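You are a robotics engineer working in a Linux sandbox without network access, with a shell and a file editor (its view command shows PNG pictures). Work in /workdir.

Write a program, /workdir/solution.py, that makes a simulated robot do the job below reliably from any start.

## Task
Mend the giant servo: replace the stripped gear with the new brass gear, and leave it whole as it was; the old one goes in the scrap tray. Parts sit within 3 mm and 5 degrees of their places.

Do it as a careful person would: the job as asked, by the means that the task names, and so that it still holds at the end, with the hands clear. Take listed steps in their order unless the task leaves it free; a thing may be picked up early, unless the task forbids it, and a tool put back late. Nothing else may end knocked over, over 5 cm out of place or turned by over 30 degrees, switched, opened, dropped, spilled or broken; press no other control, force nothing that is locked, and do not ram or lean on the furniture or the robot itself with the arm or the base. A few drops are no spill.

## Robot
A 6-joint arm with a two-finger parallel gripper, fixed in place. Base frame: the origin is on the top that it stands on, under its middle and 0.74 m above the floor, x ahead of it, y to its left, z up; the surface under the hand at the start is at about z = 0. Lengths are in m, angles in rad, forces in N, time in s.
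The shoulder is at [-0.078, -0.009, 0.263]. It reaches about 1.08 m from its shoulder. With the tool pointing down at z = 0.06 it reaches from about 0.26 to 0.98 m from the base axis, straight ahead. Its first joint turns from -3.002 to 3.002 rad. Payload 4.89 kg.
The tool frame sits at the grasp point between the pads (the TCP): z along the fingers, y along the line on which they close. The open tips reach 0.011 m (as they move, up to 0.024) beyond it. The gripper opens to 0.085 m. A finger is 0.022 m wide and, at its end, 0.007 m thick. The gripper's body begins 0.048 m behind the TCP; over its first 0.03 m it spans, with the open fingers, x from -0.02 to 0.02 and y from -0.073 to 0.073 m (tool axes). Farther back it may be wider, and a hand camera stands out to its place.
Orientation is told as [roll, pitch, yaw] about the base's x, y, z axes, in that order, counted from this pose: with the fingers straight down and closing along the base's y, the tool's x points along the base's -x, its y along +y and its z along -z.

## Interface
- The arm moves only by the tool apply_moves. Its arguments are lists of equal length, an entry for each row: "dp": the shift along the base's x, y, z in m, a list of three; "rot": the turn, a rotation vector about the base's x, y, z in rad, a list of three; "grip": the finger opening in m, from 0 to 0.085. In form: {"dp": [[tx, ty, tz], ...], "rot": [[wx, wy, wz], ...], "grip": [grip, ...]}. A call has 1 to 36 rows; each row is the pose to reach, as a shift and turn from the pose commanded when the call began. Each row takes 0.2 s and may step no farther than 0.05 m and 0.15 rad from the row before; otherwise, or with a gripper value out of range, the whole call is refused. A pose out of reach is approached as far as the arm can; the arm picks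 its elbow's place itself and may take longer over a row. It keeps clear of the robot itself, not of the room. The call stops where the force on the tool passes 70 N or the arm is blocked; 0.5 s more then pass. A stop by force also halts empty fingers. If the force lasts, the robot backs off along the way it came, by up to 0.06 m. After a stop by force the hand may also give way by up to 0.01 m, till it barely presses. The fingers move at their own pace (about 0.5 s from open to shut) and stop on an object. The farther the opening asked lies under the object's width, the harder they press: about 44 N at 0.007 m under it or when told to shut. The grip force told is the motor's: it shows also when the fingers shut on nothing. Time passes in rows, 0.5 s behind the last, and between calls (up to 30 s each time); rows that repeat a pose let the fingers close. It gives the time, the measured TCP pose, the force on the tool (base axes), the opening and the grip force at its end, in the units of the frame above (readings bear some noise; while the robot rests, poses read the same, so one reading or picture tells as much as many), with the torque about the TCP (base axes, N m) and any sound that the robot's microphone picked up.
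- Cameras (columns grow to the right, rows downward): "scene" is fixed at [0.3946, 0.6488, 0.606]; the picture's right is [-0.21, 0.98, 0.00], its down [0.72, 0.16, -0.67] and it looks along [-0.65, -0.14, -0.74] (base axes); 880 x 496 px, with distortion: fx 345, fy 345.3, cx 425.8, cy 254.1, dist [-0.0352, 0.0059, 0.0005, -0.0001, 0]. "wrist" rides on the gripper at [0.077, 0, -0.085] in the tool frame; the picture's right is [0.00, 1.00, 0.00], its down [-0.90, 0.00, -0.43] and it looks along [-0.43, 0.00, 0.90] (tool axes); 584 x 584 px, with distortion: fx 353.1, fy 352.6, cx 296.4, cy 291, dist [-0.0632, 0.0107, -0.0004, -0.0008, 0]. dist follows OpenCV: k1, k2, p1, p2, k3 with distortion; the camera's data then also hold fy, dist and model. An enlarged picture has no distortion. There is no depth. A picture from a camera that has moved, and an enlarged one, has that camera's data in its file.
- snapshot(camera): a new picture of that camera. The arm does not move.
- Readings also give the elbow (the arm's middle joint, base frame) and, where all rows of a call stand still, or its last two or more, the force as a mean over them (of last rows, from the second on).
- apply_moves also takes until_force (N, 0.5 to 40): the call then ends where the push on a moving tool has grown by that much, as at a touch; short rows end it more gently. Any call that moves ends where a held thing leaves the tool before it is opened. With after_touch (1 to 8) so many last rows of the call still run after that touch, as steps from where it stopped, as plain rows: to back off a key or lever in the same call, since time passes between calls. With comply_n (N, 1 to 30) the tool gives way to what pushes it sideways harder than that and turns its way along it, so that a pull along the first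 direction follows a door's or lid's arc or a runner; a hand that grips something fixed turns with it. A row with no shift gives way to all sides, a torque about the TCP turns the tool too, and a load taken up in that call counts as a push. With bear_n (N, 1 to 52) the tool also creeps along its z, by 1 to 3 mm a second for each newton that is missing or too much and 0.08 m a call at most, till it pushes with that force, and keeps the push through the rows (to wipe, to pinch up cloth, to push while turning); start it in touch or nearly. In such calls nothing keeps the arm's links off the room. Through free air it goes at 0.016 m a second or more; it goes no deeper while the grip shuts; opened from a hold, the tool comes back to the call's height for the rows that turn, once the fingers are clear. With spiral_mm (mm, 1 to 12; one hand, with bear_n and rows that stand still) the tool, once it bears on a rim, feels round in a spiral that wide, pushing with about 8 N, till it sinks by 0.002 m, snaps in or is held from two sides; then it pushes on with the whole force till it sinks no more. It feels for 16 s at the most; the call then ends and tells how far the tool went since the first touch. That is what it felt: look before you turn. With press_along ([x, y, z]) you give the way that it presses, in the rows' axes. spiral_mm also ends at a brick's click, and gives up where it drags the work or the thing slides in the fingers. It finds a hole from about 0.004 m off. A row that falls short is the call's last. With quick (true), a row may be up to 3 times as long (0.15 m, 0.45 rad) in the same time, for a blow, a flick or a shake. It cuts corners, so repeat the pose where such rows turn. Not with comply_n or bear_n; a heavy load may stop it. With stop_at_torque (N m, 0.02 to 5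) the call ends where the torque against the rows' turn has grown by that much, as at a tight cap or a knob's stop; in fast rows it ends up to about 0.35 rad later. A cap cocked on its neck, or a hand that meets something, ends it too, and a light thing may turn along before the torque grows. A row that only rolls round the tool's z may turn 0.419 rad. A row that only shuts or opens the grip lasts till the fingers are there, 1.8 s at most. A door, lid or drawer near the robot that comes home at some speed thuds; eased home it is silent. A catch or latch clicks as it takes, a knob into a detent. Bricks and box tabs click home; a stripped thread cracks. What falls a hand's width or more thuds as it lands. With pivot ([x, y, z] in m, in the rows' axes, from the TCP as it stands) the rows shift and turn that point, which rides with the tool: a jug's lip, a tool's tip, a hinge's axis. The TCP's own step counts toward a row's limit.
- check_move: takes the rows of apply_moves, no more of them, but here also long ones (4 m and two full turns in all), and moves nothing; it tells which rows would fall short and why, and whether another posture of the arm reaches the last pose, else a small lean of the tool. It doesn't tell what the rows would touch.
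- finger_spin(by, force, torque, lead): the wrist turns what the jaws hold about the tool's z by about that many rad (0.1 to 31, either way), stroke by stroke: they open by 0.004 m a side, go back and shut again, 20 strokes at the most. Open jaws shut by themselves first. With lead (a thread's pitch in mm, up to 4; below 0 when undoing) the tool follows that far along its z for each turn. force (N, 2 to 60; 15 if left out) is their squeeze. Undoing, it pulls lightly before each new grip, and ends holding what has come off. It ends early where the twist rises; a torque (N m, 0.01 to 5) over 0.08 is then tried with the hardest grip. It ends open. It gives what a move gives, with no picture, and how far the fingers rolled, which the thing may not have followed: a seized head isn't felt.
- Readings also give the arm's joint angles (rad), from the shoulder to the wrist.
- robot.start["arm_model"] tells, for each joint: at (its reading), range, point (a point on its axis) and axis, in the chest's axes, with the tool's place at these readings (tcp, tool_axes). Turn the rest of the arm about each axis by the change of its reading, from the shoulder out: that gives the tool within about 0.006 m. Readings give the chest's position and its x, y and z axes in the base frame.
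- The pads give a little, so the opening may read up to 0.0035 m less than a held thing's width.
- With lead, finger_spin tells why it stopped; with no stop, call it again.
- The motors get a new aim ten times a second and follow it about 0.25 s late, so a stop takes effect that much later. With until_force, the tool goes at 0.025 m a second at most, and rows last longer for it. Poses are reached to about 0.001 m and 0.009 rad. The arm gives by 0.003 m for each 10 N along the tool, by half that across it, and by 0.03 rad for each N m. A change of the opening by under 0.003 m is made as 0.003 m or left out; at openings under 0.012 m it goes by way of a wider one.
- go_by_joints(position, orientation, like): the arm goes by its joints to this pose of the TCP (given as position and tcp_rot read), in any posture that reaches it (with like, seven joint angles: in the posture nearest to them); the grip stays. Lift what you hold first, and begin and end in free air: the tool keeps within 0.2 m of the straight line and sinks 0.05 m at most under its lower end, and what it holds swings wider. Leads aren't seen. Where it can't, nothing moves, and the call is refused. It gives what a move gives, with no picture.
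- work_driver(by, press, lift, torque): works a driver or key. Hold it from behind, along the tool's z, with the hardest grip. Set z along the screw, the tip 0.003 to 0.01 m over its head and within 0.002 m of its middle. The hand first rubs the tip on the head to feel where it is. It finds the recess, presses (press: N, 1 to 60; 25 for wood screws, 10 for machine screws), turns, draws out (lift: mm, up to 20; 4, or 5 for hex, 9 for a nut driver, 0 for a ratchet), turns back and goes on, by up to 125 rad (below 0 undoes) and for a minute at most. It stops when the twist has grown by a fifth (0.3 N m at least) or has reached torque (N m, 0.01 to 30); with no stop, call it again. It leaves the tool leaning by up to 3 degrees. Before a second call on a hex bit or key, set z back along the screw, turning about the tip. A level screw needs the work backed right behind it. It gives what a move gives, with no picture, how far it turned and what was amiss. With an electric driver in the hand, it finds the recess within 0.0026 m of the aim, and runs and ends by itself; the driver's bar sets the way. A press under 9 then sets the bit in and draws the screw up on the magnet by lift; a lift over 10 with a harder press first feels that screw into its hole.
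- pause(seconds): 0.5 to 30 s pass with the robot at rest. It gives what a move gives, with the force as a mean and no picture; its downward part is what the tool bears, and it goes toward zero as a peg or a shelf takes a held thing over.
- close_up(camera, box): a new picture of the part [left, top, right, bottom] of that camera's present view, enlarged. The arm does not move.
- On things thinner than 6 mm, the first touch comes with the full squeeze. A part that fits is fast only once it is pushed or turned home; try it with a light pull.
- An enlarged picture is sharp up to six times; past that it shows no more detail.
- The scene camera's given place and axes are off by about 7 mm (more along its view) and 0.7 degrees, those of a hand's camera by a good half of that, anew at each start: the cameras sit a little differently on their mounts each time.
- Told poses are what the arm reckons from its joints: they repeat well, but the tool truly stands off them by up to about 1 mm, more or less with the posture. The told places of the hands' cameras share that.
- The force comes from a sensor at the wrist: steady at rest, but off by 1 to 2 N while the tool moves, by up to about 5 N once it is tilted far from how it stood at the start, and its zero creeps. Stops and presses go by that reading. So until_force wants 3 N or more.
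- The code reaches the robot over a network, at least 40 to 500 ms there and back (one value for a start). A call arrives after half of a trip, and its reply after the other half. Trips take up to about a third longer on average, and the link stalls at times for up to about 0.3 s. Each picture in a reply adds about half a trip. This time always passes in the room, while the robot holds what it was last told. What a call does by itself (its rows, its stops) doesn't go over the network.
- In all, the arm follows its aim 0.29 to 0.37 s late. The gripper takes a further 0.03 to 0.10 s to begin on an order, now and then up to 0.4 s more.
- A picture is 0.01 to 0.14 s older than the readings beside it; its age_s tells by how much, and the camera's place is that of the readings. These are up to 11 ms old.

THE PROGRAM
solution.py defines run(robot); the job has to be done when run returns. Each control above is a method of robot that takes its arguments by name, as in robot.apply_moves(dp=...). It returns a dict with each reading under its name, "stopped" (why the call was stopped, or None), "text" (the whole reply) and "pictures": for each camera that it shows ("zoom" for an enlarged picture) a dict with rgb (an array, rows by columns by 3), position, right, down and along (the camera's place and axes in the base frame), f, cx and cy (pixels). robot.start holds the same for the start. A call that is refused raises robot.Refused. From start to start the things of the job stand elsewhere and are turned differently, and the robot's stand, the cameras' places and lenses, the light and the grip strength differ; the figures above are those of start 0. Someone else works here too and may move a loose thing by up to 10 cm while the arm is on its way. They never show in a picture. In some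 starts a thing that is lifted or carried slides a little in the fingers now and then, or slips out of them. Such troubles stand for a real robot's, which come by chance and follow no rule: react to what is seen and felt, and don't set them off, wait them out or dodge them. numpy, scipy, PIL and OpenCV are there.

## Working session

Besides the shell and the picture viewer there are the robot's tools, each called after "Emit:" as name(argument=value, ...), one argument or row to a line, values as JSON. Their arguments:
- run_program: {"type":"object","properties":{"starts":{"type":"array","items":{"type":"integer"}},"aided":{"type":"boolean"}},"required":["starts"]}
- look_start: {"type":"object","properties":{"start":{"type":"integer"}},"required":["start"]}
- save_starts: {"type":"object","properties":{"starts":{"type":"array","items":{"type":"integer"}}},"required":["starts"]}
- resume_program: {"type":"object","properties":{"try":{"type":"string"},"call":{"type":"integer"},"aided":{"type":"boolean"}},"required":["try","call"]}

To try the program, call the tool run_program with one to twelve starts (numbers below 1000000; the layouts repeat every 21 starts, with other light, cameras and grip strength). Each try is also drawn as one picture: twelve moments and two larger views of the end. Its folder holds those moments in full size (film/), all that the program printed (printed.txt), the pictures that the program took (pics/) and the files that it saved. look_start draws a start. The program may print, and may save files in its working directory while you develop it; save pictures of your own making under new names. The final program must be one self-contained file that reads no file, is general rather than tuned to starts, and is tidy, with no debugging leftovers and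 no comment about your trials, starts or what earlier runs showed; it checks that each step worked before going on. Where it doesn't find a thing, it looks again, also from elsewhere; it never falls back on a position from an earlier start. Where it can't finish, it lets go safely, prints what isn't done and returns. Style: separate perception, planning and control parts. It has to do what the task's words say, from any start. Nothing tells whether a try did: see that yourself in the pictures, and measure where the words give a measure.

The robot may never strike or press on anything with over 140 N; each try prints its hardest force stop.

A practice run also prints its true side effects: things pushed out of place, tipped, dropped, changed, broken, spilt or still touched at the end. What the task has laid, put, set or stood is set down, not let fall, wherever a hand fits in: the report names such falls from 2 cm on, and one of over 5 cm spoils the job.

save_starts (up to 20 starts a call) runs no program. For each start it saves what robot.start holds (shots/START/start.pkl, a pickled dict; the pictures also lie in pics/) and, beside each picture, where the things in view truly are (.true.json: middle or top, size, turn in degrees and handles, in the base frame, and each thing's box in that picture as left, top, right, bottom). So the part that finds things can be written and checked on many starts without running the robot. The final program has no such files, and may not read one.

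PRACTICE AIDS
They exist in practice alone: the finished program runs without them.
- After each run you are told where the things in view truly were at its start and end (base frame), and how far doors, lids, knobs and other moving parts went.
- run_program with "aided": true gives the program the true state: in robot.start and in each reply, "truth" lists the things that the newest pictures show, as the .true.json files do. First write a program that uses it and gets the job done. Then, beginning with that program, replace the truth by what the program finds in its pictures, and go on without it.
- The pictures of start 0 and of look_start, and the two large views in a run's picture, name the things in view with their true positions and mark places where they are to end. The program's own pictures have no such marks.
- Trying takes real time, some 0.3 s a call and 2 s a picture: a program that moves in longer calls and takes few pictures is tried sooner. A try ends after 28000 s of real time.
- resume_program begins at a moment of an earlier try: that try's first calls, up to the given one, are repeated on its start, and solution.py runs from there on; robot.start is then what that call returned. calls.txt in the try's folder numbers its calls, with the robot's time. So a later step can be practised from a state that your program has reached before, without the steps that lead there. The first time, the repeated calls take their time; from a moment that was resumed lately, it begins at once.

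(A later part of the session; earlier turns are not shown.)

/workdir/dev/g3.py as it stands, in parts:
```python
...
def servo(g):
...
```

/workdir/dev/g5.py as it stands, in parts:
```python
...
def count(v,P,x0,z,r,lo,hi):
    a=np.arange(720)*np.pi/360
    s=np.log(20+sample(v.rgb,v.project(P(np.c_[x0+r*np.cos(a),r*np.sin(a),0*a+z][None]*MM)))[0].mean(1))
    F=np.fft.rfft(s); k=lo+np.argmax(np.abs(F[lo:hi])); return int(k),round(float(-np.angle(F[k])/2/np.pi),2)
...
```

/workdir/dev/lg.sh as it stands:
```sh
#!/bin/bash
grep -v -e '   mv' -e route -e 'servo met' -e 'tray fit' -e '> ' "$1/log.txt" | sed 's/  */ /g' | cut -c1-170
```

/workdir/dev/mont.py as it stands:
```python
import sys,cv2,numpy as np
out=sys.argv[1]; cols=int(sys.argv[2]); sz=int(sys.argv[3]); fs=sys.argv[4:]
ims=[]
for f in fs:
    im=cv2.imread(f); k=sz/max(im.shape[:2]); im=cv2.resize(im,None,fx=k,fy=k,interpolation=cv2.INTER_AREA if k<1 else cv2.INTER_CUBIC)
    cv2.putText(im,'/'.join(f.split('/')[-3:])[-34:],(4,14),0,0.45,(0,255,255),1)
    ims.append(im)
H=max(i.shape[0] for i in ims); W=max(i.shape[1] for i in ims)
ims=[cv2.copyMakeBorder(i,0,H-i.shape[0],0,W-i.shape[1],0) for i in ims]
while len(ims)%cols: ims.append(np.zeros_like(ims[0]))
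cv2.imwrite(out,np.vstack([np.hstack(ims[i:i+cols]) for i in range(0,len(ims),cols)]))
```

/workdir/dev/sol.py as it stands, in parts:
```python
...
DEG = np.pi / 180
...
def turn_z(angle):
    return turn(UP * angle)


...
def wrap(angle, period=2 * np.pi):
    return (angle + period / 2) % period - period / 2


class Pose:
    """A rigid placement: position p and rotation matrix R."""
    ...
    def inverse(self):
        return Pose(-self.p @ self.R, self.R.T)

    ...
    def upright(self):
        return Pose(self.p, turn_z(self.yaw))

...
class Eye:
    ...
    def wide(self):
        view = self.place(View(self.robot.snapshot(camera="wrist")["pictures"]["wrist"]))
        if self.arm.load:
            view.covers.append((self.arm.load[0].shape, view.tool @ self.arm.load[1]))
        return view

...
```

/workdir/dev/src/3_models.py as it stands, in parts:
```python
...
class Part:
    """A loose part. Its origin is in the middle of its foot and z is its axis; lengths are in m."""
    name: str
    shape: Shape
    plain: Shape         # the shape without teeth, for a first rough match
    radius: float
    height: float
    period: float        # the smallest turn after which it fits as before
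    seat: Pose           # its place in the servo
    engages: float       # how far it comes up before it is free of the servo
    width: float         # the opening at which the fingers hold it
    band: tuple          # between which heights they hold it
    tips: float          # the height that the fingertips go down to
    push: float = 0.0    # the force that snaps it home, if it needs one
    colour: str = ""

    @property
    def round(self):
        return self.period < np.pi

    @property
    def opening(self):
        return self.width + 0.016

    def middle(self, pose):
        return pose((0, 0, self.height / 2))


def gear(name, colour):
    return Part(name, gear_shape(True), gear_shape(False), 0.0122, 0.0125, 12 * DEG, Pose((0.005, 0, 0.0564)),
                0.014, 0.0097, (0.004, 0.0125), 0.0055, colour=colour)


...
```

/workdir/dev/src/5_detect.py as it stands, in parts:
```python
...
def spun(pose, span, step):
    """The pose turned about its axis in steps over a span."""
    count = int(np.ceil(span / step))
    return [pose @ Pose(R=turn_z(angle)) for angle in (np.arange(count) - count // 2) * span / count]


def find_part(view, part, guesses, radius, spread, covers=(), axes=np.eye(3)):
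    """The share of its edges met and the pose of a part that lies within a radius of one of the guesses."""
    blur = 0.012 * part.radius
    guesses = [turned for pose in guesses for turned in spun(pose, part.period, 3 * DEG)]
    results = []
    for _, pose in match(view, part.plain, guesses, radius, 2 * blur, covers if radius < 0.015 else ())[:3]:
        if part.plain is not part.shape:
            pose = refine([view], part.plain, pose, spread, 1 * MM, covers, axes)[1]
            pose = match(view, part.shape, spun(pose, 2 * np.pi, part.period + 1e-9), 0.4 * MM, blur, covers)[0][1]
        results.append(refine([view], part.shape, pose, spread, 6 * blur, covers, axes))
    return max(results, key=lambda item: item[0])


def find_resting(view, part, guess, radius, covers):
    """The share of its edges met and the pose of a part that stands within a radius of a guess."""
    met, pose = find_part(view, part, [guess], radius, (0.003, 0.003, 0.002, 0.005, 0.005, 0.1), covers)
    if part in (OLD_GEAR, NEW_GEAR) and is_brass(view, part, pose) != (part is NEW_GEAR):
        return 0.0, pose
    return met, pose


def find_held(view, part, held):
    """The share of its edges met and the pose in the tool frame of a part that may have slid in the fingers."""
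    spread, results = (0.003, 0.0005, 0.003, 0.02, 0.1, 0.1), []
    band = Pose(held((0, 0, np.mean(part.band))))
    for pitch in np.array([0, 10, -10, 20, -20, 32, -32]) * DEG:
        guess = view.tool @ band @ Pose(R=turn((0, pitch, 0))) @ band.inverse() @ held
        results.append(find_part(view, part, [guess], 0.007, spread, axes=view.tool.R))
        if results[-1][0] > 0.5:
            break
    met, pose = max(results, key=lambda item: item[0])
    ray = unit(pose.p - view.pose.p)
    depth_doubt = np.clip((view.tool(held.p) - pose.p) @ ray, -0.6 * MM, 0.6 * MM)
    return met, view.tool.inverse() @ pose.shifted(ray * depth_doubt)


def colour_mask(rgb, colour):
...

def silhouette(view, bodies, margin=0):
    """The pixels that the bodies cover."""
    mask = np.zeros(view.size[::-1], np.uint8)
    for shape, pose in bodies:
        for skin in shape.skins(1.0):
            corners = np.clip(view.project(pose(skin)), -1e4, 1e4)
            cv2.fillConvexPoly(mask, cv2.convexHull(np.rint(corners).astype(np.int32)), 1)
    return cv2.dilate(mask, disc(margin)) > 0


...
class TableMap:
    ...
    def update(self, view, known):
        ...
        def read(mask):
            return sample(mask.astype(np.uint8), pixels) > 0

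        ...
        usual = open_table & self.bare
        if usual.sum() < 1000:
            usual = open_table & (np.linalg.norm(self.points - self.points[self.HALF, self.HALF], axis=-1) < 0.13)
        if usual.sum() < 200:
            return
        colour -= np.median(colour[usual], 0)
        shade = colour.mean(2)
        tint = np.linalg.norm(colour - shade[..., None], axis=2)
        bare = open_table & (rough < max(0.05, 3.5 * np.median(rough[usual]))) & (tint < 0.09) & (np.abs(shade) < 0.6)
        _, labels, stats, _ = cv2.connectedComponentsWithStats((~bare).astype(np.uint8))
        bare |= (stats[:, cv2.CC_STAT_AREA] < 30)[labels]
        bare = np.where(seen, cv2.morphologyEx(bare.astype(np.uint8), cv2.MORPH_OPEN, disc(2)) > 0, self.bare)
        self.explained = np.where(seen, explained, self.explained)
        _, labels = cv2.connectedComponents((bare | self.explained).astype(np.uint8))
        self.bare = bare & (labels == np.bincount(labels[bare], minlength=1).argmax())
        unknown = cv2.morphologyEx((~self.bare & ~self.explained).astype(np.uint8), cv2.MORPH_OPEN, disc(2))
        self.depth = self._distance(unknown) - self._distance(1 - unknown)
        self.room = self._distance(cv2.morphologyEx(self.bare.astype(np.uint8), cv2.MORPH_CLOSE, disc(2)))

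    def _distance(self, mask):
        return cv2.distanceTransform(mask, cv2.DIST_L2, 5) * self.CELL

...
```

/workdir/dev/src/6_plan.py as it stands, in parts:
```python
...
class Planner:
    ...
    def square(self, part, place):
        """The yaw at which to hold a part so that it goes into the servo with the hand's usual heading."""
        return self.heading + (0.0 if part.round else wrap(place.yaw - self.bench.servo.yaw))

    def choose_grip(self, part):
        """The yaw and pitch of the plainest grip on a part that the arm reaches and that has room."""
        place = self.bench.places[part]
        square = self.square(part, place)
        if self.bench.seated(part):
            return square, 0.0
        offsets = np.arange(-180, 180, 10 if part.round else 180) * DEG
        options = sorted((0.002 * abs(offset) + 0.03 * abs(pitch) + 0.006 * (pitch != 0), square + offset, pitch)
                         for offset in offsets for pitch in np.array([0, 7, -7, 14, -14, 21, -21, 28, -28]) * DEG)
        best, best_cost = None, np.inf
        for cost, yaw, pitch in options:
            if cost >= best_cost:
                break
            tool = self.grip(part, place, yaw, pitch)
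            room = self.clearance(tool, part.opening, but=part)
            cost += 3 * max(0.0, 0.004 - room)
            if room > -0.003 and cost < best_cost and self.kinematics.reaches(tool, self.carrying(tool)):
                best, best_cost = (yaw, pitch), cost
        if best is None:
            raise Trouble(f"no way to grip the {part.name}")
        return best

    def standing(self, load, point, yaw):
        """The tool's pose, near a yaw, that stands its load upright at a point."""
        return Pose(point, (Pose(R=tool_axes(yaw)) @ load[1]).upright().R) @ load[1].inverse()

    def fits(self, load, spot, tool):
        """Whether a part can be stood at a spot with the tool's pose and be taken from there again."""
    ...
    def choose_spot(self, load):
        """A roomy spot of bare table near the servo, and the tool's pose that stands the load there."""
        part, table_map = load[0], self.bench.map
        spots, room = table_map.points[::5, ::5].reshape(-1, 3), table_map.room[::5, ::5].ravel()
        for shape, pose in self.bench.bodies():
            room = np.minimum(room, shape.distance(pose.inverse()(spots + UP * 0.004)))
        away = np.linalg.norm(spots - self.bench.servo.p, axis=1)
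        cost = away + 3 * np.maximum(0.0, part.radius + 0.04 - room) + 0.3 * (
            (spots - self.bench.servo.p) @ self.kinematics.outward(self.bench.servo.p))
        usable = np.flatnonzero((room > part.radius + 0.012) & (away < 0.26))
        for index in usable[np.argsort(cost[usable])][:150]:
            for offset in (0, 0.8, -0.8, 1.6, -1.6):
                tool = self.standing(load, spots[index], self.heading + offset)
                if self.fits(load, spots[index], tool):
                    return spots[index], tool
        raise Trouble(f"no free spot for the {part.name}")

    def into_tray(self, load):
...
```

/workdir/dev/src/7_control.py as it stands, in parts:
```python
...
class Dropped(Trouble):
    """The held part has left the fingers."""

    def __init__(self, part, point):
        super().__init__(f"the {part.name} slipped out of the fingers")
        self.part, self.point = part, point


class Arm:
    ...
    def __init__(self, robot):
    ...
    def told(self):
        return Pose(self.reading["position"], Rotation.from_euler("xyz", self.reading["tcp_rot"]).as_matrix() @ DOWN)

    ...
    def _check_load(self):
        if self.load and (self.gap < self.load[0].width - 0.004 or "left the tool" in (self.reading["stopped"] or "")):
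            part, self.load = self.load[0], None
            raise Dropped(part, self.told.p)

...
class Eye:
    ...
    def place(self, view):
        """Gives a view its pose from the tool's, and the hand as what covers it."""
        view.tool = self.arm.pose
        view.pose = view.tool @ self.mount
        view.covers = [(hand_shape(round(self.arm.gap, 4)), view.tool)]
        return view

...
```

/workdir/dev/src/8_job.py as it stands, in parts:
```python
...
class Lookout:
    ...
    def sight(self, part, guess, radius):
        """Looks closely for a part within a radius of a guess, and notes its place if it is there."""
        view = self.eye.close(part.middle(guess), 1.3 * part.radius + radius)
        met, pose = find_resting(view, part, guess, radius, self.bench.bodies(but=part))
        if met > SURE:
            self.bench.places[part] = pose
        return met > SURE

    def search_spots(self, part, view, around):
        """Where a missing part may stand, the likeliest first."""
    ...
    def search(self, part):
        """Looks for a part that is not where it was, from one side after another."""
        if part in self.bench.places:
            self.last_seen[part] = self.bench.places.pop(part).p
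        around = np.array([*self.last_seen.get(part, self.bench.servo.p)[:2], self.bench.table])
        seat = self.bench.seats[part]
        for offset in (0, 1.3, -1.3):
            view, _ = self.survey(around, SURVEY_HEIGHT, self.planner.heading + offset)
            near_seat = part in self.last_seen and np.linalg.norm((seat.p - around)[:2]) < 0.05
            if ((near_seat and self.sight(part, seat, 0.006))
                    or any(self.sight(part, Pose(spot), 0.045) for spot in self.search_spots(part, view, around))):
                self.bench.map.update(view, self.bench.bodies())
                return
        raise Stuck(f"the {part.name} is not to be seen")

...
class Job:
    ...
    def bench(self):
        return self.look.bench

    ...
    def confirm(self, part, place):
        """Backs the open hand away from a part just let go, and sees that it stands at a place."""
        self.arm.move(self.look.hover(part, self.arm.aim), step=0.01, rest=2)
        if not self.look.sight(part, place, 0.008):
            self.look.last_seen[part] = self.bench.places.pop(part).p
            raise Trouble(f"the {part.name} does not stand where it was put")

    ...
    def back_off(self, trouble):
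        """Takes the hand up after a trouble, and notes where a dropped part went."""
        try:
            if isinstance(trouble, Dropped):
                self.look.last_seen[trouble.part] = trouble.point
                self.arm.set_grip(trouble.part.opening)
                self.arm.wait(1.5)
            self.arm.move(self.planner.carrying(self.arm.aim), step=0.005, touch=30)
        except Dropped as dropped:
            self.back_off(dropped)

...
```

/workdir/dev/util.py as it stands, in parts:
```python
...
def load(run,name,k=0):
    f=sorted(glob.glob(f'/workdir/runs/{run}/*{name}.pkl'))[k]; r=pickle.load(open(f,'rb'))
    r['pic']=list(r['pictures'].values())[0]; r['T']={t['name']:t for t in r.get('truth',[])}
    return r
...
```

View /tmp/m.png

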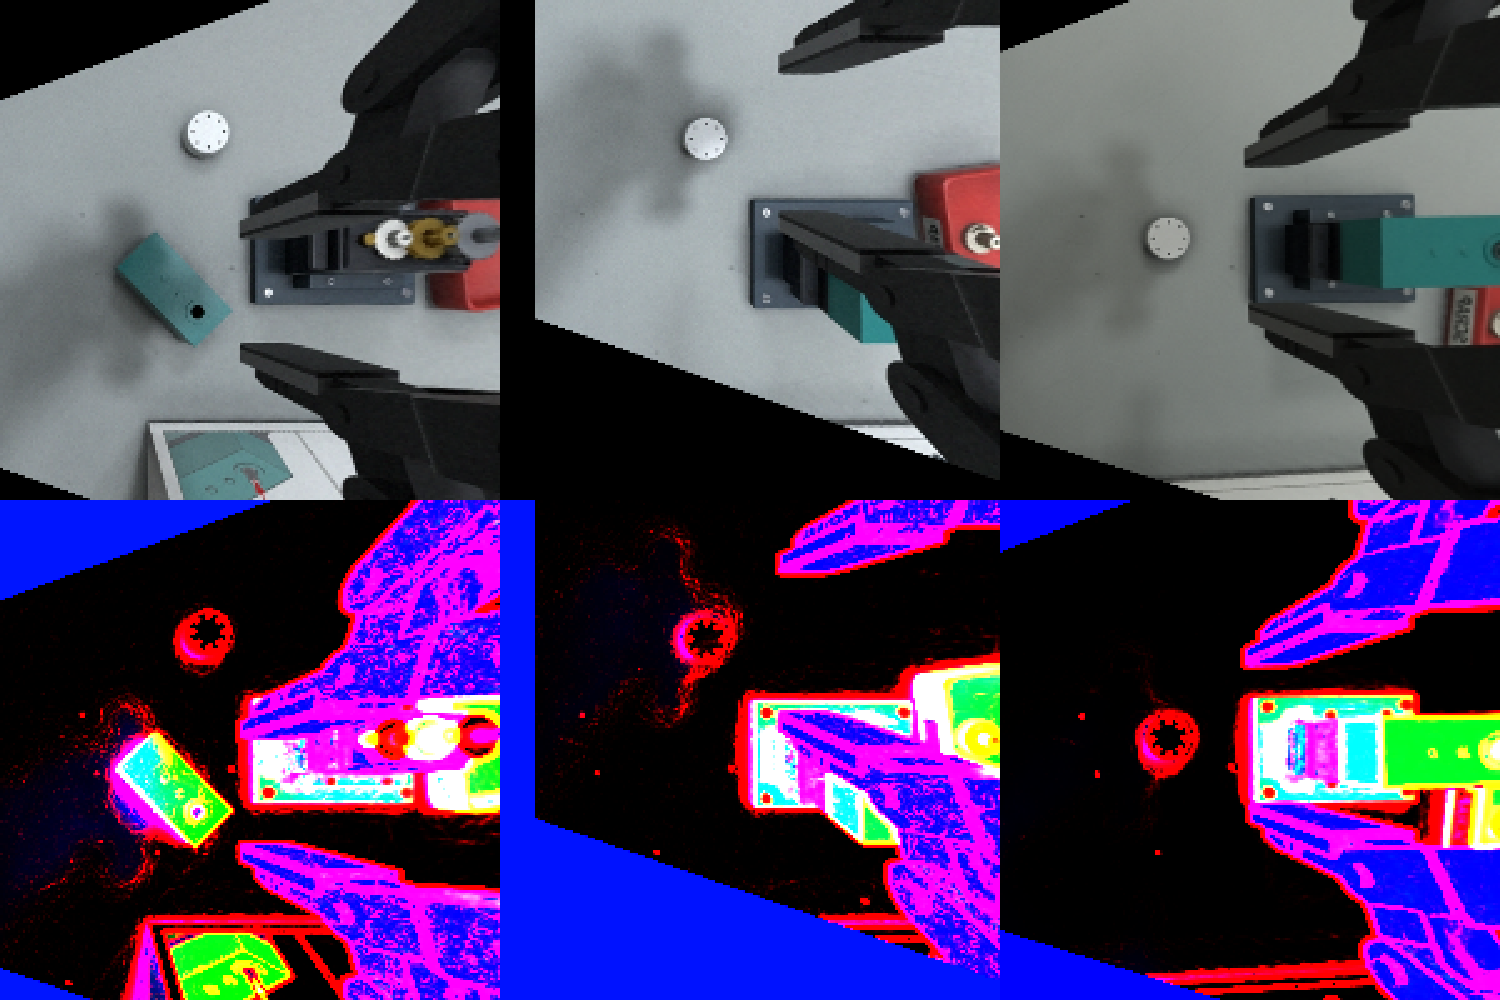

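```bash
cd /workdir/dev && python3 - <<'PY'
def rep(p,*pairs):
    s=open(p).read()
    for a,b in pairs:
        assert s.count(a)==1,(p,a,s.count(a))
        s=s.replace(a,b)
    open(p,'w').write(s)
rep('src/5_detect.py',
('''def find_part(view, part, guesses, radius, spread, covers=(), axes=np.eye(3)):
    """The share of its edges met and the pose of a part that lies within a radius of one of the guesses."""
    blur = 0.012 * part.radius
    guesses = [turned for pose in guesses for turned in spun(pose, part.period, 3 * DEG)]
''','''def find_part(view, part, guess, radius, spread, covers=(), axes=np.eye(3)):
    """The share of its edges met and the pose of a part within a radius of a guess, turned most like the guess."""
    blur, guesses = 0.012 * part.radius, spun(guess, part.period, 3 * DEG)
'''),
('''    return max(results, key=lambda item: item[0])


def find_resting''','''    met, pose = max(results, key=lambda item: item[0])
    spin = (guess.inverse() @ pose).yaw
    return met, pose @ Pose(R=turn_z(wrap(spin, part.period) - spin))


def find_resting'''),
('find_part(view, part, [guess], radius','find_part(view, part, guess, radius'),
('find_part(view, part, [guess], 0.007','find_part(view, part, guess, 0.007'),
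('''        bare = open_table & (rough < max(0.05, 3.5 * np.median(rough[usual]))) & (tint < 0.09) & (np.abs(shade) < 0.6)
        _, labels, stats, _ = cv2.connectedComponentsWithStats((~bare).astype(np.uint8))
        bare |= (stats[:, cv2.CC_STAT_AREA] < 30)[labels]
''','''        smooth = rough < max(0.065, 4 * np.median(rough[usual]))
        bare = ~without_specks(~(open_table & smooth & (tint < 0.09) & (shade > -0.9) & (shade < 0.6)), 30)
'''),
('''        self.depth = self._distance(unknown)''','''        unknown = without_specks(unknown, 40).astype(np.uint8)
        self.depth = self._distance(unknown)'''),
('''def silhouette(view''','''def without_specks(mask, smallest):
    _, labels, stats, _ = cv2.connectedComponentsWithStats(mask.astype(np.uint8))
    return (mask > 0) & (stats[:, cv2.CC_STAT_AREA] >= smallest)[labels]


def silhouette(view'''))
rep('src/3_models.py',
('''    colour: str = ""
''','''    colour: str = ""
    any_turn: bool = False
'''),
('0.0055, colour=colour)','0.0055, colour=colour, any_turn=True)'))
rep('src/6_plan.py',
('''        """The yaw at which to hold a part so that it goes into the servo with the hand's usual heading."""
        return self.heading + (0.0 if part.round else wrap(place.yaw - self.bench.servo.yaw))
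''','''        """The yaw at which to hold a part so that it goes back as it was with the hand's usual heading."""
        return self.heading + (0.0 if part.any_turn else wrap(place.yaw - self.bench.seats[part].yaw))
'''),
('''        options = sorted((0.002 * abs(offset) + 0.03 * abs(pitch) + 0.006 * (pitch != 0), square + offset, pitch)
                         for offset in offsets for pitch in np.array([0, 7, -7, 14, -14, 21, -21, 28, -28]) * DEG)
''','''        options = sorted((0.002 * abs(offset) + 0.012 * (offset != 0 and not part.any_turn)
                          + 0.03 * abs(pitch) + 0.006 * (pitch != 0), square + offset, pitch)
                         for offset in offsets for pitch in np.array([0, 7, -7, 14, -14, 21, -21, 28, -28]) * DEG)
'''),
('''        for index in usable[np.argsort(cost[usable])][:150]:
            for offset in (0, 0.8, -0.8, 1.6, -1.6):
                tool = self.standing(load, spots[index], self.heading + offset)
                if self.fits(load, spots[index], tool):
                    return spots[index], tool
''','''        for offset in (0, 0.8, -0.8, 1.6, -1.6):
            for spot in spots[usable[np.argsort(cost[usable])][:200]]:
                tool = self.standing(load, spot, self.heading + offset)
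                if self.fits(load, spot, tool):
                    return spot, tool
'''))
rep('src/7_control.py',
('''    def __init__(self, part, point):
        super().__init__(f"the {part.name} slipped out of the fingers")
        self.part, self.point = part, point''','''    def __init__(self, part, pose):
        super().__init__(f"the {part.name} slipped out of the fingers")
        self.part, self.pose = part, pose'''),
('''            part, self.load = self.load[0], None
            raise Dropped(part, self.told.p)''','''            (part, held), self.load = self.load, None
            raise Dropped(part, self.pose @ held)'''))
rep('src/8_job.py',
('''            self.last_seen[part] = self.bench.places.pop(part).p
        around = np.array([*self.last_seen.get(part, self.bench.servo.p)[:2], self.bench.table])
''','''            self.last_seen[part] = self.bench.places.pop(part)
        last = self.last_seen.get(part, self.bench.servo).upright()
        around = np.array([*last.p[:2], self.bench.table])
'''),
('''            if ((near_seat and self.sight(part, seat, 0.006))
                    or any(self.sight(part, Pose(spot), 0.045) for spot in self.search_spots(part, view, around))):
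''','''            guesses = (Pose(spot, last.R) for spot in self.search_spots(part, view, around))
            if near_seat and self.sight(part, seat, 0.006) or any(self.sight(part, guess, 0.045) for guess in guesses):
'''),
('self.look.last_seen[part] = self.bench.places.pop(part).p','self.look.last_seen[part] = self.bench.places.pop(part)'),
('trouble.point','trouble.pose'))
PY
./build.sh harness.py && python3 -c "import sol"; cat > sm.sh <<'EOF'
#!/bin/bash
for d in /workdir/runs/$1_start*; do echo == $(basename $d) $(tail -1 $d/printed.txt); /workdir/dev/lg.sh $d | grep -e TROUBLE -e TRUTHMOVED -e Error | grep -v 'gear motor'; /workdir/dev/lg.sh $d | grep height_over | uniq -f1 | awk '{printf "%s | ", substr($0,index($0,"seat")+5)}' | sed 's/0.0s//g'; echo; done
EOF
chmod +x sm.sh
```

```text
(no output)
```

Emit:
run_program(
  starts=[3,4,7,8,10,11,12,14,15,16,17,18],
  aided=true,
)

```text
start 3: the program ran to its end; ended at 350 s after 185 calls; force stops 0; side effects: none; picture: runs/012_start3/film.png
truly, at the start (base frame, m): new brass gear middle [0.702, -0.487, -0.054], turned 63.0 degrees; gear cover middle [0.693, -0.57, 0.003], turned -90.0 degrees; horn disc middle [0.693, -0.593, 0.021], turned -90.0 degrees; scrap tray top [0.654, -0.735, -0.056], turned -122.0 degrees
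truly, at the end (base frame, m): gear cover middle [0.693, -0.57, 0.003], turned -90.0 degrees; horn disc middle [0.693, -0.593, 0.021], turned -90.0 degrees; stripped gear middle [0.644, -0.726, -0.05], turned -33.0 degrees; scrap tray top [0.654, -0.735, -0.056], turned -122.0 degrees; scrap tray middle [0.654, -0.735, -0.049], turned -122.0 degrees; servo leaflet middle [1.001, -0.541, 0.073], turned -85.0 degrees; rover aerial middle [0.745, -0.877, -0.016], turned -90.0 degrees; aerial block middle [0.745, -0.877, -0.053], turned -90.0 degrees; rover receiver middle [0.673, -0.883, -0.052], turned -100.0 degrees; rover wheel middle [0.69, -0.955, -0.028], turned 113.0 degrees
The servo is mended and the stripped gear is in the scrap tray.
t 350.3 pics 49 cpu 25

start 4: the program ran to its end; ended at 316 s after 191 calls; force stops 0; side effects: none; picture: runs/012_start4/film.png
truly, at the start (base frame, m): new brass gear middle [0.593, -0.641, -0.054], turned -7.0 degrees; gear cover middle [0.693, -0.57, 0.003], turned -90.0 degrees; horn disc middle [0.693, -0.593, 0.021], turned -90.0 degrees; scrap tray top [0.704, -0.753, -0.056], turned -71.0 degrees
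truly, at the end (base frame, m): gear cover middle [0.693, -0.57, 0.003], turned -90.0 degrees; horn disc middle [0.693, -0.593, 0.021], turned -92.0 degrees; stripped gear middle [0.69, -0.72, -0.05], turned -88.0 degrees; scrap tray top [0.702, -0.752, -0.056], turned -71.0 degrees; scrap tray middle [0.702, -0.752, -0.049], turned -71.0 degrees; servo leaflet middle [0.998, -0.671, 0.073], turned -86.0 degrees; rover aerial middle [0.745, -0.877, -0.016], turned -90.0 degrees; aerial block middle [0.745, -0.877, -0.053], turned -90.0 degrees; rover receiver middle [0.673, -0.883, -0.052], turned -100.0 degrees; rover wheel middle [0.69, -0.955, -0.028], turned 113.0 degrees
The servo is mended and the stripped gear is in the scrap tray.
t 316.2 pics 49 cpu 24

start 7: the program ran to its end; ended at 284 s after 186 calls; force stops 0; side effects: none; picture: runs/012_start7/film.png
truly, at the start (base frame, m): new brass gear middle [0.576, -0.561, -0.054], turned 93.0 degrees; gear cover middle [0.693, -0.57, 0.003], turned -90.0 degrees; horn disc middle [0.693, -0.593, 0.021], turned -90.0 degrees; scrap tray top [0.624, -0.771, -0.056], turned -178.0 degrees
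truly, at the end (base frame, m): gear cover middle [0.693, -0.57, 0.003], turned -90.0 degrees; horn disc middle [0.693, -0.593, 0.021], turned -90.0 degrees; stripped gear middle [0.609, -0.756, -0.05], turned -89.0 degrees; scrap tray top [0.624, -0.771, -0.056], turned -178.0 degrees; scrap tray middle [0.624, -0.771, -0.049], turned -178.0 degrees; servo leaflet middle [0.954, -0.465, 0.073], turned -78.0 degrees; rover aerial middle [0.745, -0.877, -0.016], turned -90.0 degrees; aerial block middle [0.745, -0.877, -0.053], turned -90.0 degrees; rover receiver middle [0.673, -0.883, -0.052], turned -100.0 degrees; rover wheel middle [0.69, -0.955, -0.028], turned 113.0 degrees
The servo is mended and the stripped gear is in the scrap tray.
t 283.9 pics 49 cpu 28

start 8: the program ran to its end; ended at 289 s after 194 calls; force stops 0; side effects: none; picture: runs/012_start8/film.png
truly, at the start (base frame, m): new brass gear middle [0.479, -0.499, -0.054], turned 3.0 degrees; gear cover middle [0.593, -0.57, 0.003], turned -90.0 degrees; horn disc middle [0.593, -0.593, 0.021], turned -90.0 degrees; scrap tray top [0.676, -0.642, -0.056], turned 62.0 degrees
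truly, at the end (base frame, m): gear cover middle [0.593, -0.57, 0.003], turned -90.0 degrees; horn disc middle [0.593, -0.593, 0.021], turned -90.0 degrees; stripped gear middle [0.676, -0.641, -0.05], turned -90.0 degrees; scrap tray top [0.676, -0.642, -0.056], turned 62.0 degrees; scrap tray middle [0.676, -0.642, -0.049], turned 62.0 degrees; servo leaflet middle [0.91, -0.696, 0.073], turned -105.0 degrees; rover aerial middle [0.645, -0.877, -0.016], turned -90.0 degrees; aerial block middle [0.645, -0.877, -0.053], turned -90.0 degrees; rover receiver middle [0.573, -0.883, -0.052], turned -100.0 degrees; rover wheel middle [0.59, -0.955, -0.028], turned 113.0 degrees
The servo is mended and the stripped gear is in the scrap tray.
t 289.2 pics 54 cpu 28

start 10: the program ran to its end; ended at 315 s after 195 calls; force stops 0; side effects: none; picture: runs/012_start10/film.png
truly, at the start (base frame, m): new brass gear middle [0.749, -0.604, -0.054], turned -45.0 degrees; gear cover middle [0.693, -0.57, 0.003], turned -90.0 degrees; horn disc middle [0.693, -0.593, 0.021], turned -90.0 degrees; scrap tray top [0.771, -0.74, -0.056], turned -36.0 degrees
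truly, at the end (base frame, m): gear cover middle [0.693, -0.57, 0.003], turned -90.0 degrees; horn disc middle [0.693, -0.593, 0.021], turned -90.0 degrees; stripped gear middle [0.747, -0.723, -0.05], turned -65.0 degrees; scrap tray top [0.771, -0.74, -0.056], turned -36.0 degrees; scrap tray middle [0.771, -0.74, -0.049], turned -36.0 degrees; servo leaflet middle [0.999, -0.577, 0.073], turned -94.0 degrees; rover aerial middle [0.745, -0.877, -0.016], turned -90.0 degrees; aerial block middle [0.745, -0.877, -0.053], turned -90.0 degrees; rover receiver middle [0.673, -0.883, -0.052], turned -100.0 degrees; rover wheel middle [0.69, -0.955, -0.028], turned 113.0 degrees
Trying again, since the gear cover slipped out of the fingers.
The servo is mended and the stripped gear is in the scrap tray.
t 315.2 pics 53 cpu 27

start 11: the program ran to its end; ended at 280 s after 185 calls; force stops 0; side effects: none; picture: runs/012_start11/film.png
truly, at the start (base frame, m): new brass gear middle [0.289, 0.606, 0.006], turned 160.0 degrees; gear cover middle [0.257, 0.52, 0.063], turned 90.0 degrees; horn disc middle [0.257, 0.543, 0.081], turned 90.0 degrees; scrap tray top [0.259, 0.701, 0.004], turned 107.0 degrees; scrap tray middle [0.259, 0.701, 0.011], turned 107.0 degrees; servo leaflet middle [-0.014, 0.539, 0.133], turned 111.0 degrees; rover receiver middle [0.277, 0.833, 0.008], turned 80.0 degrees
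truly, at the end (base frame, m): gear cover middle [0.257, 0.52, 0.063], turned 90.0 degrees; horn disc middle [0.257, 0.543, 0.081], turned 88.0 degrees; stripped gear middle [0.259, 0.702, 0.01], turned 90.0 degrees; scrap tray top [0.259, 0.701, 0.004], turned 107.0 degrees; scrap tray middle [0.259, 0.701, 0.011], turned 107.0 degrees; servo leaflet middle [-0.014, 0.539, 0.133], turned 111.0 degrees; rover aerial middle [0.205, 0.827, 0.044], turned 90.0 degrees; aerial block middle [0.205, 0.827, 0.007], turned 90.0 degrees; rover receiver middle [0.277, 0.833, 0.008], turned 80.0 degrees; rover wheel middle [0.26, 0.905, 0.032], turned -67.0 degrees
The servo is mended and the stripped gear is in the scrap tray.
t 280.4 pics 49 cpu 24

start 12: the program ran to its end; ended at 290 s after 185 calls; force stops 0; side effects: none; picture: runs/012_start12/film.png
truly, at the start (base frame, m): new brass gear middle [0.558, -0.696, -0.054], turned 59.0 degrees; gear cover middle [0.693, -0.57, 0.003], turned -90.0 degrees; horn disc middle [0.693, -0.593, 0.021], turned -90.0 degrees; scrap tray top [0.753, -0.691, -0.056], turned -19.0 degrees
truly, at the end (base frame, m): gear cover middle [0.693, -0.57, 0.003], turned -90.0 degrees; horn disc middle [0.693, -0.593, 0.021], turned -90.0 degrees; stripped gear middle [0.739, -0.684, -0.05], turned -88.0 degrees; scrap tray top [0.753, -0.691, -0.056], turned -19.0 degrees; scrap tray middle [0.753, -0.691, -0.049], turned -19.0 degrees; servo leaflet middle [0.999, -0.561, 0.073], turned -81.0 degrees; rover aerial middle [0.745, -0.877, -0.016], turned -90.0 degrees; aerial block middle [0.745, -0.877, -0.053], turned -90.0 degrees; rover receiver middle [0.673, -0.883, -0.052], turned -100.0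 degrees; rover wheel middle [0.69, -0.955, -0.028], turned 113.0 degrees
The servo is mended and the stripped gear is in the scrap tray.
t 290.1 pics 49 cpu 27

start 14: the program ran to its end; ended at 303 s after 217 calls; force stops 0; side effects: none; picture: runs/012_start14/film.png
truly, at the start (base frame, m): new brass gear middle [0.501, -0.804, -0.054], turned -103.0 degrees; gear cover middle [0.543, -0.62, 0.003], turned -90.0 degrees; horn disc middle [0.543, -0.643, 0.021], turned -90.0 degrees; scrap tray top [0.648, -0.691, -0.056], turned 31.0 degrees
truly, at the end (base frame, m): gear cover middle [0.543, -0.62, 0.003], turned -90.0 degrees; horn disc middle [0.543, -0.643, 0.021], turned -90.0 degrees; stripped gear middle [0.649, -0.691, -0.05], turned -90.0 degrees; scrap tray top [0.648, -0.691, -0.056], turned 31.0 degrees; scrap tray middle [0.648, -0.691, -0.049], turned 31.0 degrees; servo leaflet middle [0.852, -0.634, 0.073], turned -97.0 degrees; rover aerial middle [0.595, -0.927, -0.016], turned -90.0 degrees; aerial block middle [0.595, -0.927, -0.053], turned -90.0 degrees; rover receiver middle [0.523, -0.933, -0.052], turned -100.0 degrees; rover wheel middle [0.54, -1.005, -0.028], turned 113.0 degrees
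The servo is mended and the stripped gear is in the scrap tray.
t 303.3 pics 76 cpu 37

start 15: the program ran to its end; ended at 303 s after 194 calls; force stops 0; side effects: none; picture: runs/012_start15/film.png
truly, at the start (base frame, m): new brass gear middle [0.189, 0.637, 0.006], turned -139.0 degrees; gear cover middle [0.257, 0.52, 0.063], turned 90.0 degrees; horn disc middle [0.257, 0.543, 0.081], turned 90.0 degrees; scrap tray top [0.306, 0.71, 0.004], turned -39.0 degrees; servo leaflet middle [-0.051, 0.608, 0.133], turned 84.0 degrees
truly, at the end (base frame, m): gear cover middle [0.257, 0.52, 0.063], turned 90.0 degrees; horn disc middle [0.257, 0.543, 0.081], turned 90.0 degrees; stripped gear middle [0.306, 0.709, 0.01], turned 90.0 degrees; scrap tray top [0.306, 0.71, 0.004], turned -39.0 degrees; scrap tray middle [0.306, 0.71, 0.011], turned -39.0 degrees; servo leaflet middle [-0.051, 0.608, 0.133], turned 84.0 degrees; rover aerial middle [0.205, 0.827, 0.044], turned 90.0 degrees; aerial block middle [0.205, 0.827, 0.007], turned 90.0 degrees; rover receiver middle [0.277, 0.833, 0.008], turned 80.0 degrees; rover wheel middle [0.26, 0.905, 0.032], turned -67.0 degrees
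The servo is mended and the stripped gear is in the scrap tray.
t 303.1 pics 54 cpu 28

start 16: the program ran to its end; ended at 287 s after 190 calls; force stops 0; side effects: none; picture: runs/012_start16/film.png
truly, at the start (base frame, m): new brass gear middle [0.251, -0.659, 0.006], turned 88.0 degrees; gear cover middle [0.257, -0.479, 0.063], turned -45.0 degrees; horn disc middle [0.273, -0.495, 0.081], turned -45.0 degrees; scrap tray top [0.391, -0.573, 0.004], turned -142.0 degrees
truly, at the end (base frame, m): gear cover middle [0.257, -0.479, 0.063], turned -45.0 degrees; horn disc middle [0.273, -0.495, 0.081], turned -45.0 degrees; stripped gear middle [0.39, -0.572, 0.01], turned -45.0 degrees; scrap tray top [0.391, -0.573, 0.004], turned -142.0 degrees; scrap tray middle [0.391, -0.573, 0.011], turned -142.0 degrees; servo leaflet middle [0.423, -0.225, 0.133], turned -35.0 degrees; rover aerial middle [0.51, -0.659, 0.044], turned -45.0 degrees; aerial block middle [0.51, -0.659, 0.007], turned -45.0 degrees; rover receiver middle [0.464, -0.714, 0.008], turned -55.0 degrees; rover wheel middle [0.527, -0.753, 0.032], turned 158.0 degrees
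Trying again, since the gear cover slipped out of the fingers.
The servo is mended and the stripped gear is in the scrap tray.
t 287.2 pics 52 cpu 31

start 17: the program ran to its end; ended at 338 s after 194 calls; force stops 0; side effects: none; picture: runs/012_start17/film.png
truly, at the start (base frame, m): new brass gear middle [0.094, 0.634, -0.054], turned 162.0 degrees; gear cover middle [0.054, 0.752, 0.003], turned 45.0 degrees; horn disc middle [0.071, 0.768, 0.021], turned 45.0 degrees; scrap tray top [0.137, 0.916, -0.056], turned -10.0 degrees
truly, at the end (base frame, m): new brass gear middle [0.058, 0.755, 0.003], turned 165.0 degrees; output gear middle [0.049, 0.596, -0.049], turned -103.0 degrees; gear cover middle [0.104, 0.531, -0.049], turned 45.0 degrees; horn disc middle [0.144, 0.691, -0.054], turned 45.0 degrees; stripped gear middle [0.137, 0.915, -0.05], turned 45.0 degrees; scrap tray middle [0.137, 0.916, -0.049], turned -10.0 degrees; servo leaflet middle [-0.16, 0.911, 0.073], turned 47.0 degrees; rover aerial middle [0.235, 1.006, -0.016], turned 45.0 degrees; aerial block middle [0.235, 1.006, -0.053], turned 45.0 degrees; rover receiver middle [0.29, 0.959, -0.052], turned 35.0 degrees; rover wheel middle [0.329, 1.022, -0.028], turned -112.0 degrees
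Trying again, since the output gear slipped out of the fingers.
Stopped, since the output gear is not to be seen. Not done: put back the output gear; put back the gear cover; put back the horn disc; see that the stripped gear is still in the tray.
t 337.5 pics 85 cpu 51

start 18: the program ran to its end; ended at 291 s after 194 calls; force stops 0; side effects: none; picture: runs/012_start18/film.png
truly, at the start (base frame, m): new brass gear middle [0.579, -0.358, 0.006], turned -127.0 degrees; gear cover middle [0.398, -0.337, 0.063], turned -45.0 degrees; horn disc middle [0.414, -0.354, 0.081], turned -45.0 degrees; scrap tray top [0.49, -0.465, 0.004], turned 36.0 degrees
truly, at the end (base frame, m): gear cover middle [0.398, -0.337, 0.063], turned -45.0 degrees; horn disc middle [0.414, -0.354, 0.081], turned -44.0 degrees; stripped gear middle [0.489, -0.465, 0.01], turned -45.0 degrees; scrap tray top [0.49, -0.465, 0.004], turned 36.0 degrees; scrap tray middle [0.49, -0.465, 0.011], turned 36.0 degrees; servo leaflet middle [0.674, -0.16, 0.133], turned -59.0 degrees; rover aerial middle [0.652, -0.518, 0.044], turned -45.0 degrees; aerial block middle [0.652, -0.518, 0.007], turned -45.0 degrees; rover receiver middle [0.605, -0.573, 0.008], turned -55.0 degrees; rover wheel middle [0.668, -0.612, 0.032], turned 158.0 degrees
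The servo is mended and the stripped gear is in the scrap tray.
t 291.2 pics 54 cpu 29
```

```bash
cd /workdir; dev/sm.sh 012; for s in 10 16 17; do grep -B4 'TROUBLE' runs/012_start$s/log.txt | head -5| cut -c1-220; done
```

```text
== 012_start10 t 315.2 pics 53 cpu 27
 83.1 TROUBLE the gear cover slipped out of the fingers [([0.584, -0.449, -0.049], 0)] [ 583.5 -450. -13.6]
-0.5 lat [ 0.34 0.07 -0.51]  | -0.4 lat [ 0.05 -0.1 -0.36]  | 0.9 lat [0.28 0.25 0.87]  | 0.7 lat [ 0.04 -0.1 0.73]  | 
== 012_start11 t 280.4 pics 49 cpu 24
-0.6 lat [-0.18 0.06 -0.6 ]  | -0.2 lat [ 0.29 0.18 -0.22]  | 1.4 lat [-0.11 -0.16 1.38]  | 0.5 lat [0.37 0.08 0.49]  | 
== 012_start12 t 290.1 pics 49 cpu 27
-0.4 lat [ 0.27 0.24 -0.36]  | -0.4 lat [ 0.6 0.25 -0.41]  | 1.3 lat [0.41 0.02 1.32]  | 0.6 lat [0.57 0.28 0.63]  | 
== 012_start14 t 303.3 pics 76 cpu 37
-0.7 lat [ 0.26 -0.02 -0.74]  | -0.5 lat [-0.17 0.27 -0.53]  | 1.3 lat [ 0.1 -0.26 1.26]  | 0.6 lat [ 0.2 -0.05 0.64]  | 
== 012_start15 t 303.1 pics 54 cpu 28
-1.0 lat [ 0.22 -0.09 -0.96]  | -0.5 lat [ 0.02 0. -0.47]  | 0.8 lat [-0.07 -0.79 0.83]  | 0.7 lat [ 0. -0.1 0.66]  | 
== 012_start16 t 287.2 pics 52 cpu 31
 78.5 TROUBLE the gear cover slipped out of the fingers [([0.099, -0.528, 0.011], 0)] [ 97.2 -529.8 63.4]
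-0.9 lat [ 0.26 -0.19 -0.89]  | -0.7 lat [ 0.39 -0.2 -0.74]  | 1.6 lat [ 0.11 -0.15 1.6 ]  | 0.3 lat [0.79 0.22 0.34]  | 
== 012_start17 t 337.5 pics 85 cpu 51
 263.9 TROUBLE the output gear slipped out of the fingers [([0.049, 0.596, -0.049], 126)] [ 68.1 671.4 74.9]
 317.0 TROUBLE the output gear is not to be seen [([0.049, 0.596, -0.049], 126)] [ 67.8 671.1 270.1]
-0.4 lat [ 0.86 -0.3 -0.36]  | 
== 012_start18 t 291.2 pics 54 cpu 29
-0.9 lat [ 0.28 -0.01 -0.87]  | -0.4 lat [ 0.17 -0.06 -0.44]  | 1.3 lat [ 0.26 -0.1 1.34]  | 0.7 lat [0.59 0.02 0.69]  | 
== 012_start3 t 350.3 pics 49 cpu 25
-0.4 lat [ 0.41 0.04 -0.42]  | -0.8 lat [ 0.37 0.24 -0.76]  | 1.3 lat [ 0.03 -0.08 1.34]  | 0.7 lat [0.25 0.27 0.71]  | 
== 012_start4 t 316.2 pics 49 cpu 24
-0.7 lat [ 0.1 -0.29 -0.67]  | -0.4 lat [-0.1 -0.15 -0.38]  | 0.8 lat [-0.39 -0.38 0.78]  | 0.7 lat [ 0.43 -0.2 0.74]  | 
== 012_start7 t 283.9 pics 49 cpu 28
-0.6 lat [ 0.29 0.14 -0.63]  | -1.0 lat [ 0.24 0.03 -1.01]  | 1.2 lat [-0.18 0.24 1.18]  | 0.6 lat [0.02 0.46 0.6 ]  | 
== 012_start8 t 289.2 pics 54 cpu 28
-0.5 lat [ 0.23 0.25 -0.49]  | -0.5 lat [ 0.29 -0.19 -0.5 ]  | 1.3 lat [0.31 0.08 1.25]  | 0.7 lat [0.42 0.17 0.66]  | 
  79.6    mv 16 [  0.     0.   -70.84] {'until_force': 8} p [0.5832, -0.45, 0.0052] F [0.3, -0.1, 0.2] gap 0.0381 []
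  79.6 held 14 gear cover met 0.87 shift [0.03 0.04 0.02] turn 0.1 tilt 0.1 err [ 0.72 -0.12 -0.22] yaw 0.3 tilt 0.1/0 0.3s
  81.3    mv 2 [-0.06 -0.06  0.  ] {} p [0.5832, -0.45, 0.0053] F [0.2, 0.0, 0.2] gap 0.0381 []
  83.1    mv 6 [  0.     0.   -28.98] {'until_force': 5} p [0.5835, -0.45, -0.0136] F [0.0, 0.5, 1.2] gap 0.0257 ['stopped in row 5: the held thing left the tool; the commanded pose is ']
  83.1 TROUBLE the gear cover slipped out of the fingers [([0.584, -0.449, -0.049], 0)] [ 583.5 -450.   -13.6]
  72.9 tray fit 0.00 None 0.0s
  72.9 = route 135 135 0.0s
  74.6    mv 4 [-45.04  45.1    0.  ] {} p [0.0968, -0.53, 0.135] F [0.5, -0.3, -0.5] gap 0.0379 []
  78.5    mv 16 [  0.     0.   -71.37] {'until_force': 8} p [0.0972, -0.5298, 0.0634] F [0.1, -0.2, 0.0] gap 0.026 ['stopped in row 16: the held thing left the tool; the commanded pose is']
  78.5 TROUBLE the gear cover slipped out of the fingers [([0.099, -0.528, 0.011], 0)] [  97.2 -529.8   63.4]
 262.0    mv 5 [0. 0. 8.] {'until_force': 30} p [0.0681, 0.6234, -0.021] F [-0.5, 0.0, -0.1] gap 0.0248 []
 262.0 > insert output gear
 262.0 = route 135 135 0.0s
 263.9    mv 9 [  2.88 144.93  95.89] {} p [0.0681, 0.6714, 0.0749] F [0.3, -0.2, -0.2] gap 0.0132 ['stopped in row 5: the held thing left the tool; the commanded pose is ']
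 263.9 TROUBLE the output gear slipped out of the fingers [([0.049, 0.596, -0.049], 126)] [ 68.1 671.4  74.9]
```

```bash
cd /workdir/runs/012_start17; ../../dev/lg.sh . | awk '$1>263' | head -12 | cut -c1-150; python3 - <<'EOF'
import pickle,glob
f=sorted(glob.glob('*wide.pkl'))[-1]
r=pickle.load(open(f,'rb')); print(f, r['truth']['output gear'])
s=pickle.load(open('/workdir/shots/17/start.pkl','rb')); print(s['arm_model'])
EOF
python3 ../../dev/mont.py /tmp/m.png 3 520 $(ls 0[4-9]*_wide.jpg | sed -n 2,3p) $(ls 04[1-9]_rest.jpg | sed -n 2,5p)
```

```text
 263.9 TROUBLE the output gear slipped out of the fingers [([0.049, 0.596, -0.049], 126)] [ 68.1 671.4 74.9]
 271.4 rest 42 output gear met 0.14 r 0.045 shift [3.34 1.4 0.89] err [4.28 1.3 4.64] yaw 4.6 tilt 0.0/126 0.7s
 271.4 rest 43 output gear met 0.11 r 0.045 shift [-29.37 17.12 -0.84] err [57.89 72.77 2.9 ] yaw 3.4 tilt 0.0/126 0.7s
 271.4 rest 44 output gear met 0.12 r 0.045 shift [-2.11 54.46 -0.24] err [160.21 136.35 3.51] yaw -1.3 tilt 0.0/126 0.5s
 271.4 rest 45 output gear met 0.06 r 0.045 shift [ 6.39 32. -0.26] err [ 37.18 114.61 3.48] yaw 4.7 tilt 0.0/126 0.7s
 271.4 rest 46 output gear met 0.09 r 0.045 shift [-12.43 30.21 -0.28] err [135.61 13.37 3.47] yaw -2.5 tilt 0.1/126 0.6s
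 271.4 rest 47 output gear met 0.12 r 0.045 shift [53.39 -0.38 -0.12] err [-9.21 1.97 3.63] yaw 2.5 tilt 0.0/126 0.7s
 271.4 rest 48 output gear met 0.13 r 0.045 shift [ 6.42 -18.21 -0.83] err [ 58.29 135.63 2.91] yaw -2.9 tilt 0.0/126 0.7s
 271.4 rest 49 output gear met 0.09 r 0.045 shift [-37.32 -18.07 -0.19] err [ 27.22 -59.58 3.57] yaw -2.0 tilt 0.0/126 0.7s
 271.4 rest 50 output gear met 0.12 r 0.045 shift [-37.87 8.85 -0.87] err [159.16 72.79 2.88] yaw -3.1 tilt 0.0/126 0.7s
 271.4 rest 51 output gear met 0.11 r 0.045 shift [-2.65 8.71 0.04] err [-42.5 -65.08 3.79] yaw -0.9 tilt 0.0/126 0.6s
 271.4 rest 52 output gear met 0.18 r 0.045 shift [ -2.38 -27.14 -0.1 ] err [158.89 135.39 3.64] yaw -1.8 tilt 0.0/126 0.6s
071_wide.pkl {'name': 'output gear', 'centre': [0.049, 0.596, -0.049], 'size': [0.025, 0.025, 0.03], 'yaw': -103.0, 'tilt': 126, 'foot_top_z': [-0.071, -0.028]}
{'at': [0.96953, 0.12863, 0.0, 2.01987, 2.14867, 1.5701, 0.96901], 'range': [[-2.96706, 2.96706], [-1.65806, 1.95477], [0.0, 0.0], [0.03491, 2.86234], [-1.15192, 4.76475], [-2.96706, 2.96706], [-3.05433, 3.05433]], 'point': [[0.06, 0.0, 0.0], [-0.0538, 0.0781, 0.0], [-0.0538, 0.0781, 0.0], [0.0851, 0.0489, 0.4215], [0.2709, 0.3197, 0.2075], [0.1661, 0.3915, 0.2075], [0.2227, 0.4741, 0.1075]], 'axis': [[0.0, 0.0, 1.0], [-0.8246, 0.5658, 0.0], [0.0, 0.0, 0.0], [-0.8246, 0.5658, 0.0], [0.8246, -0.5658, 0.0], [-0.5658, -0.8246, -0.0002], [-0.0004, 0.0006, -1.0]], 'slides': [False, False, False, False, False, False, False], 'tcp': [0.2226, 0.4741, -0.0346], 'tool_axes': [[-1.0, -0.0005, 0.0004], [-0.0005, 1.0, 0.0006], [-0.0004, 0.0006, -1.0]]}
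```

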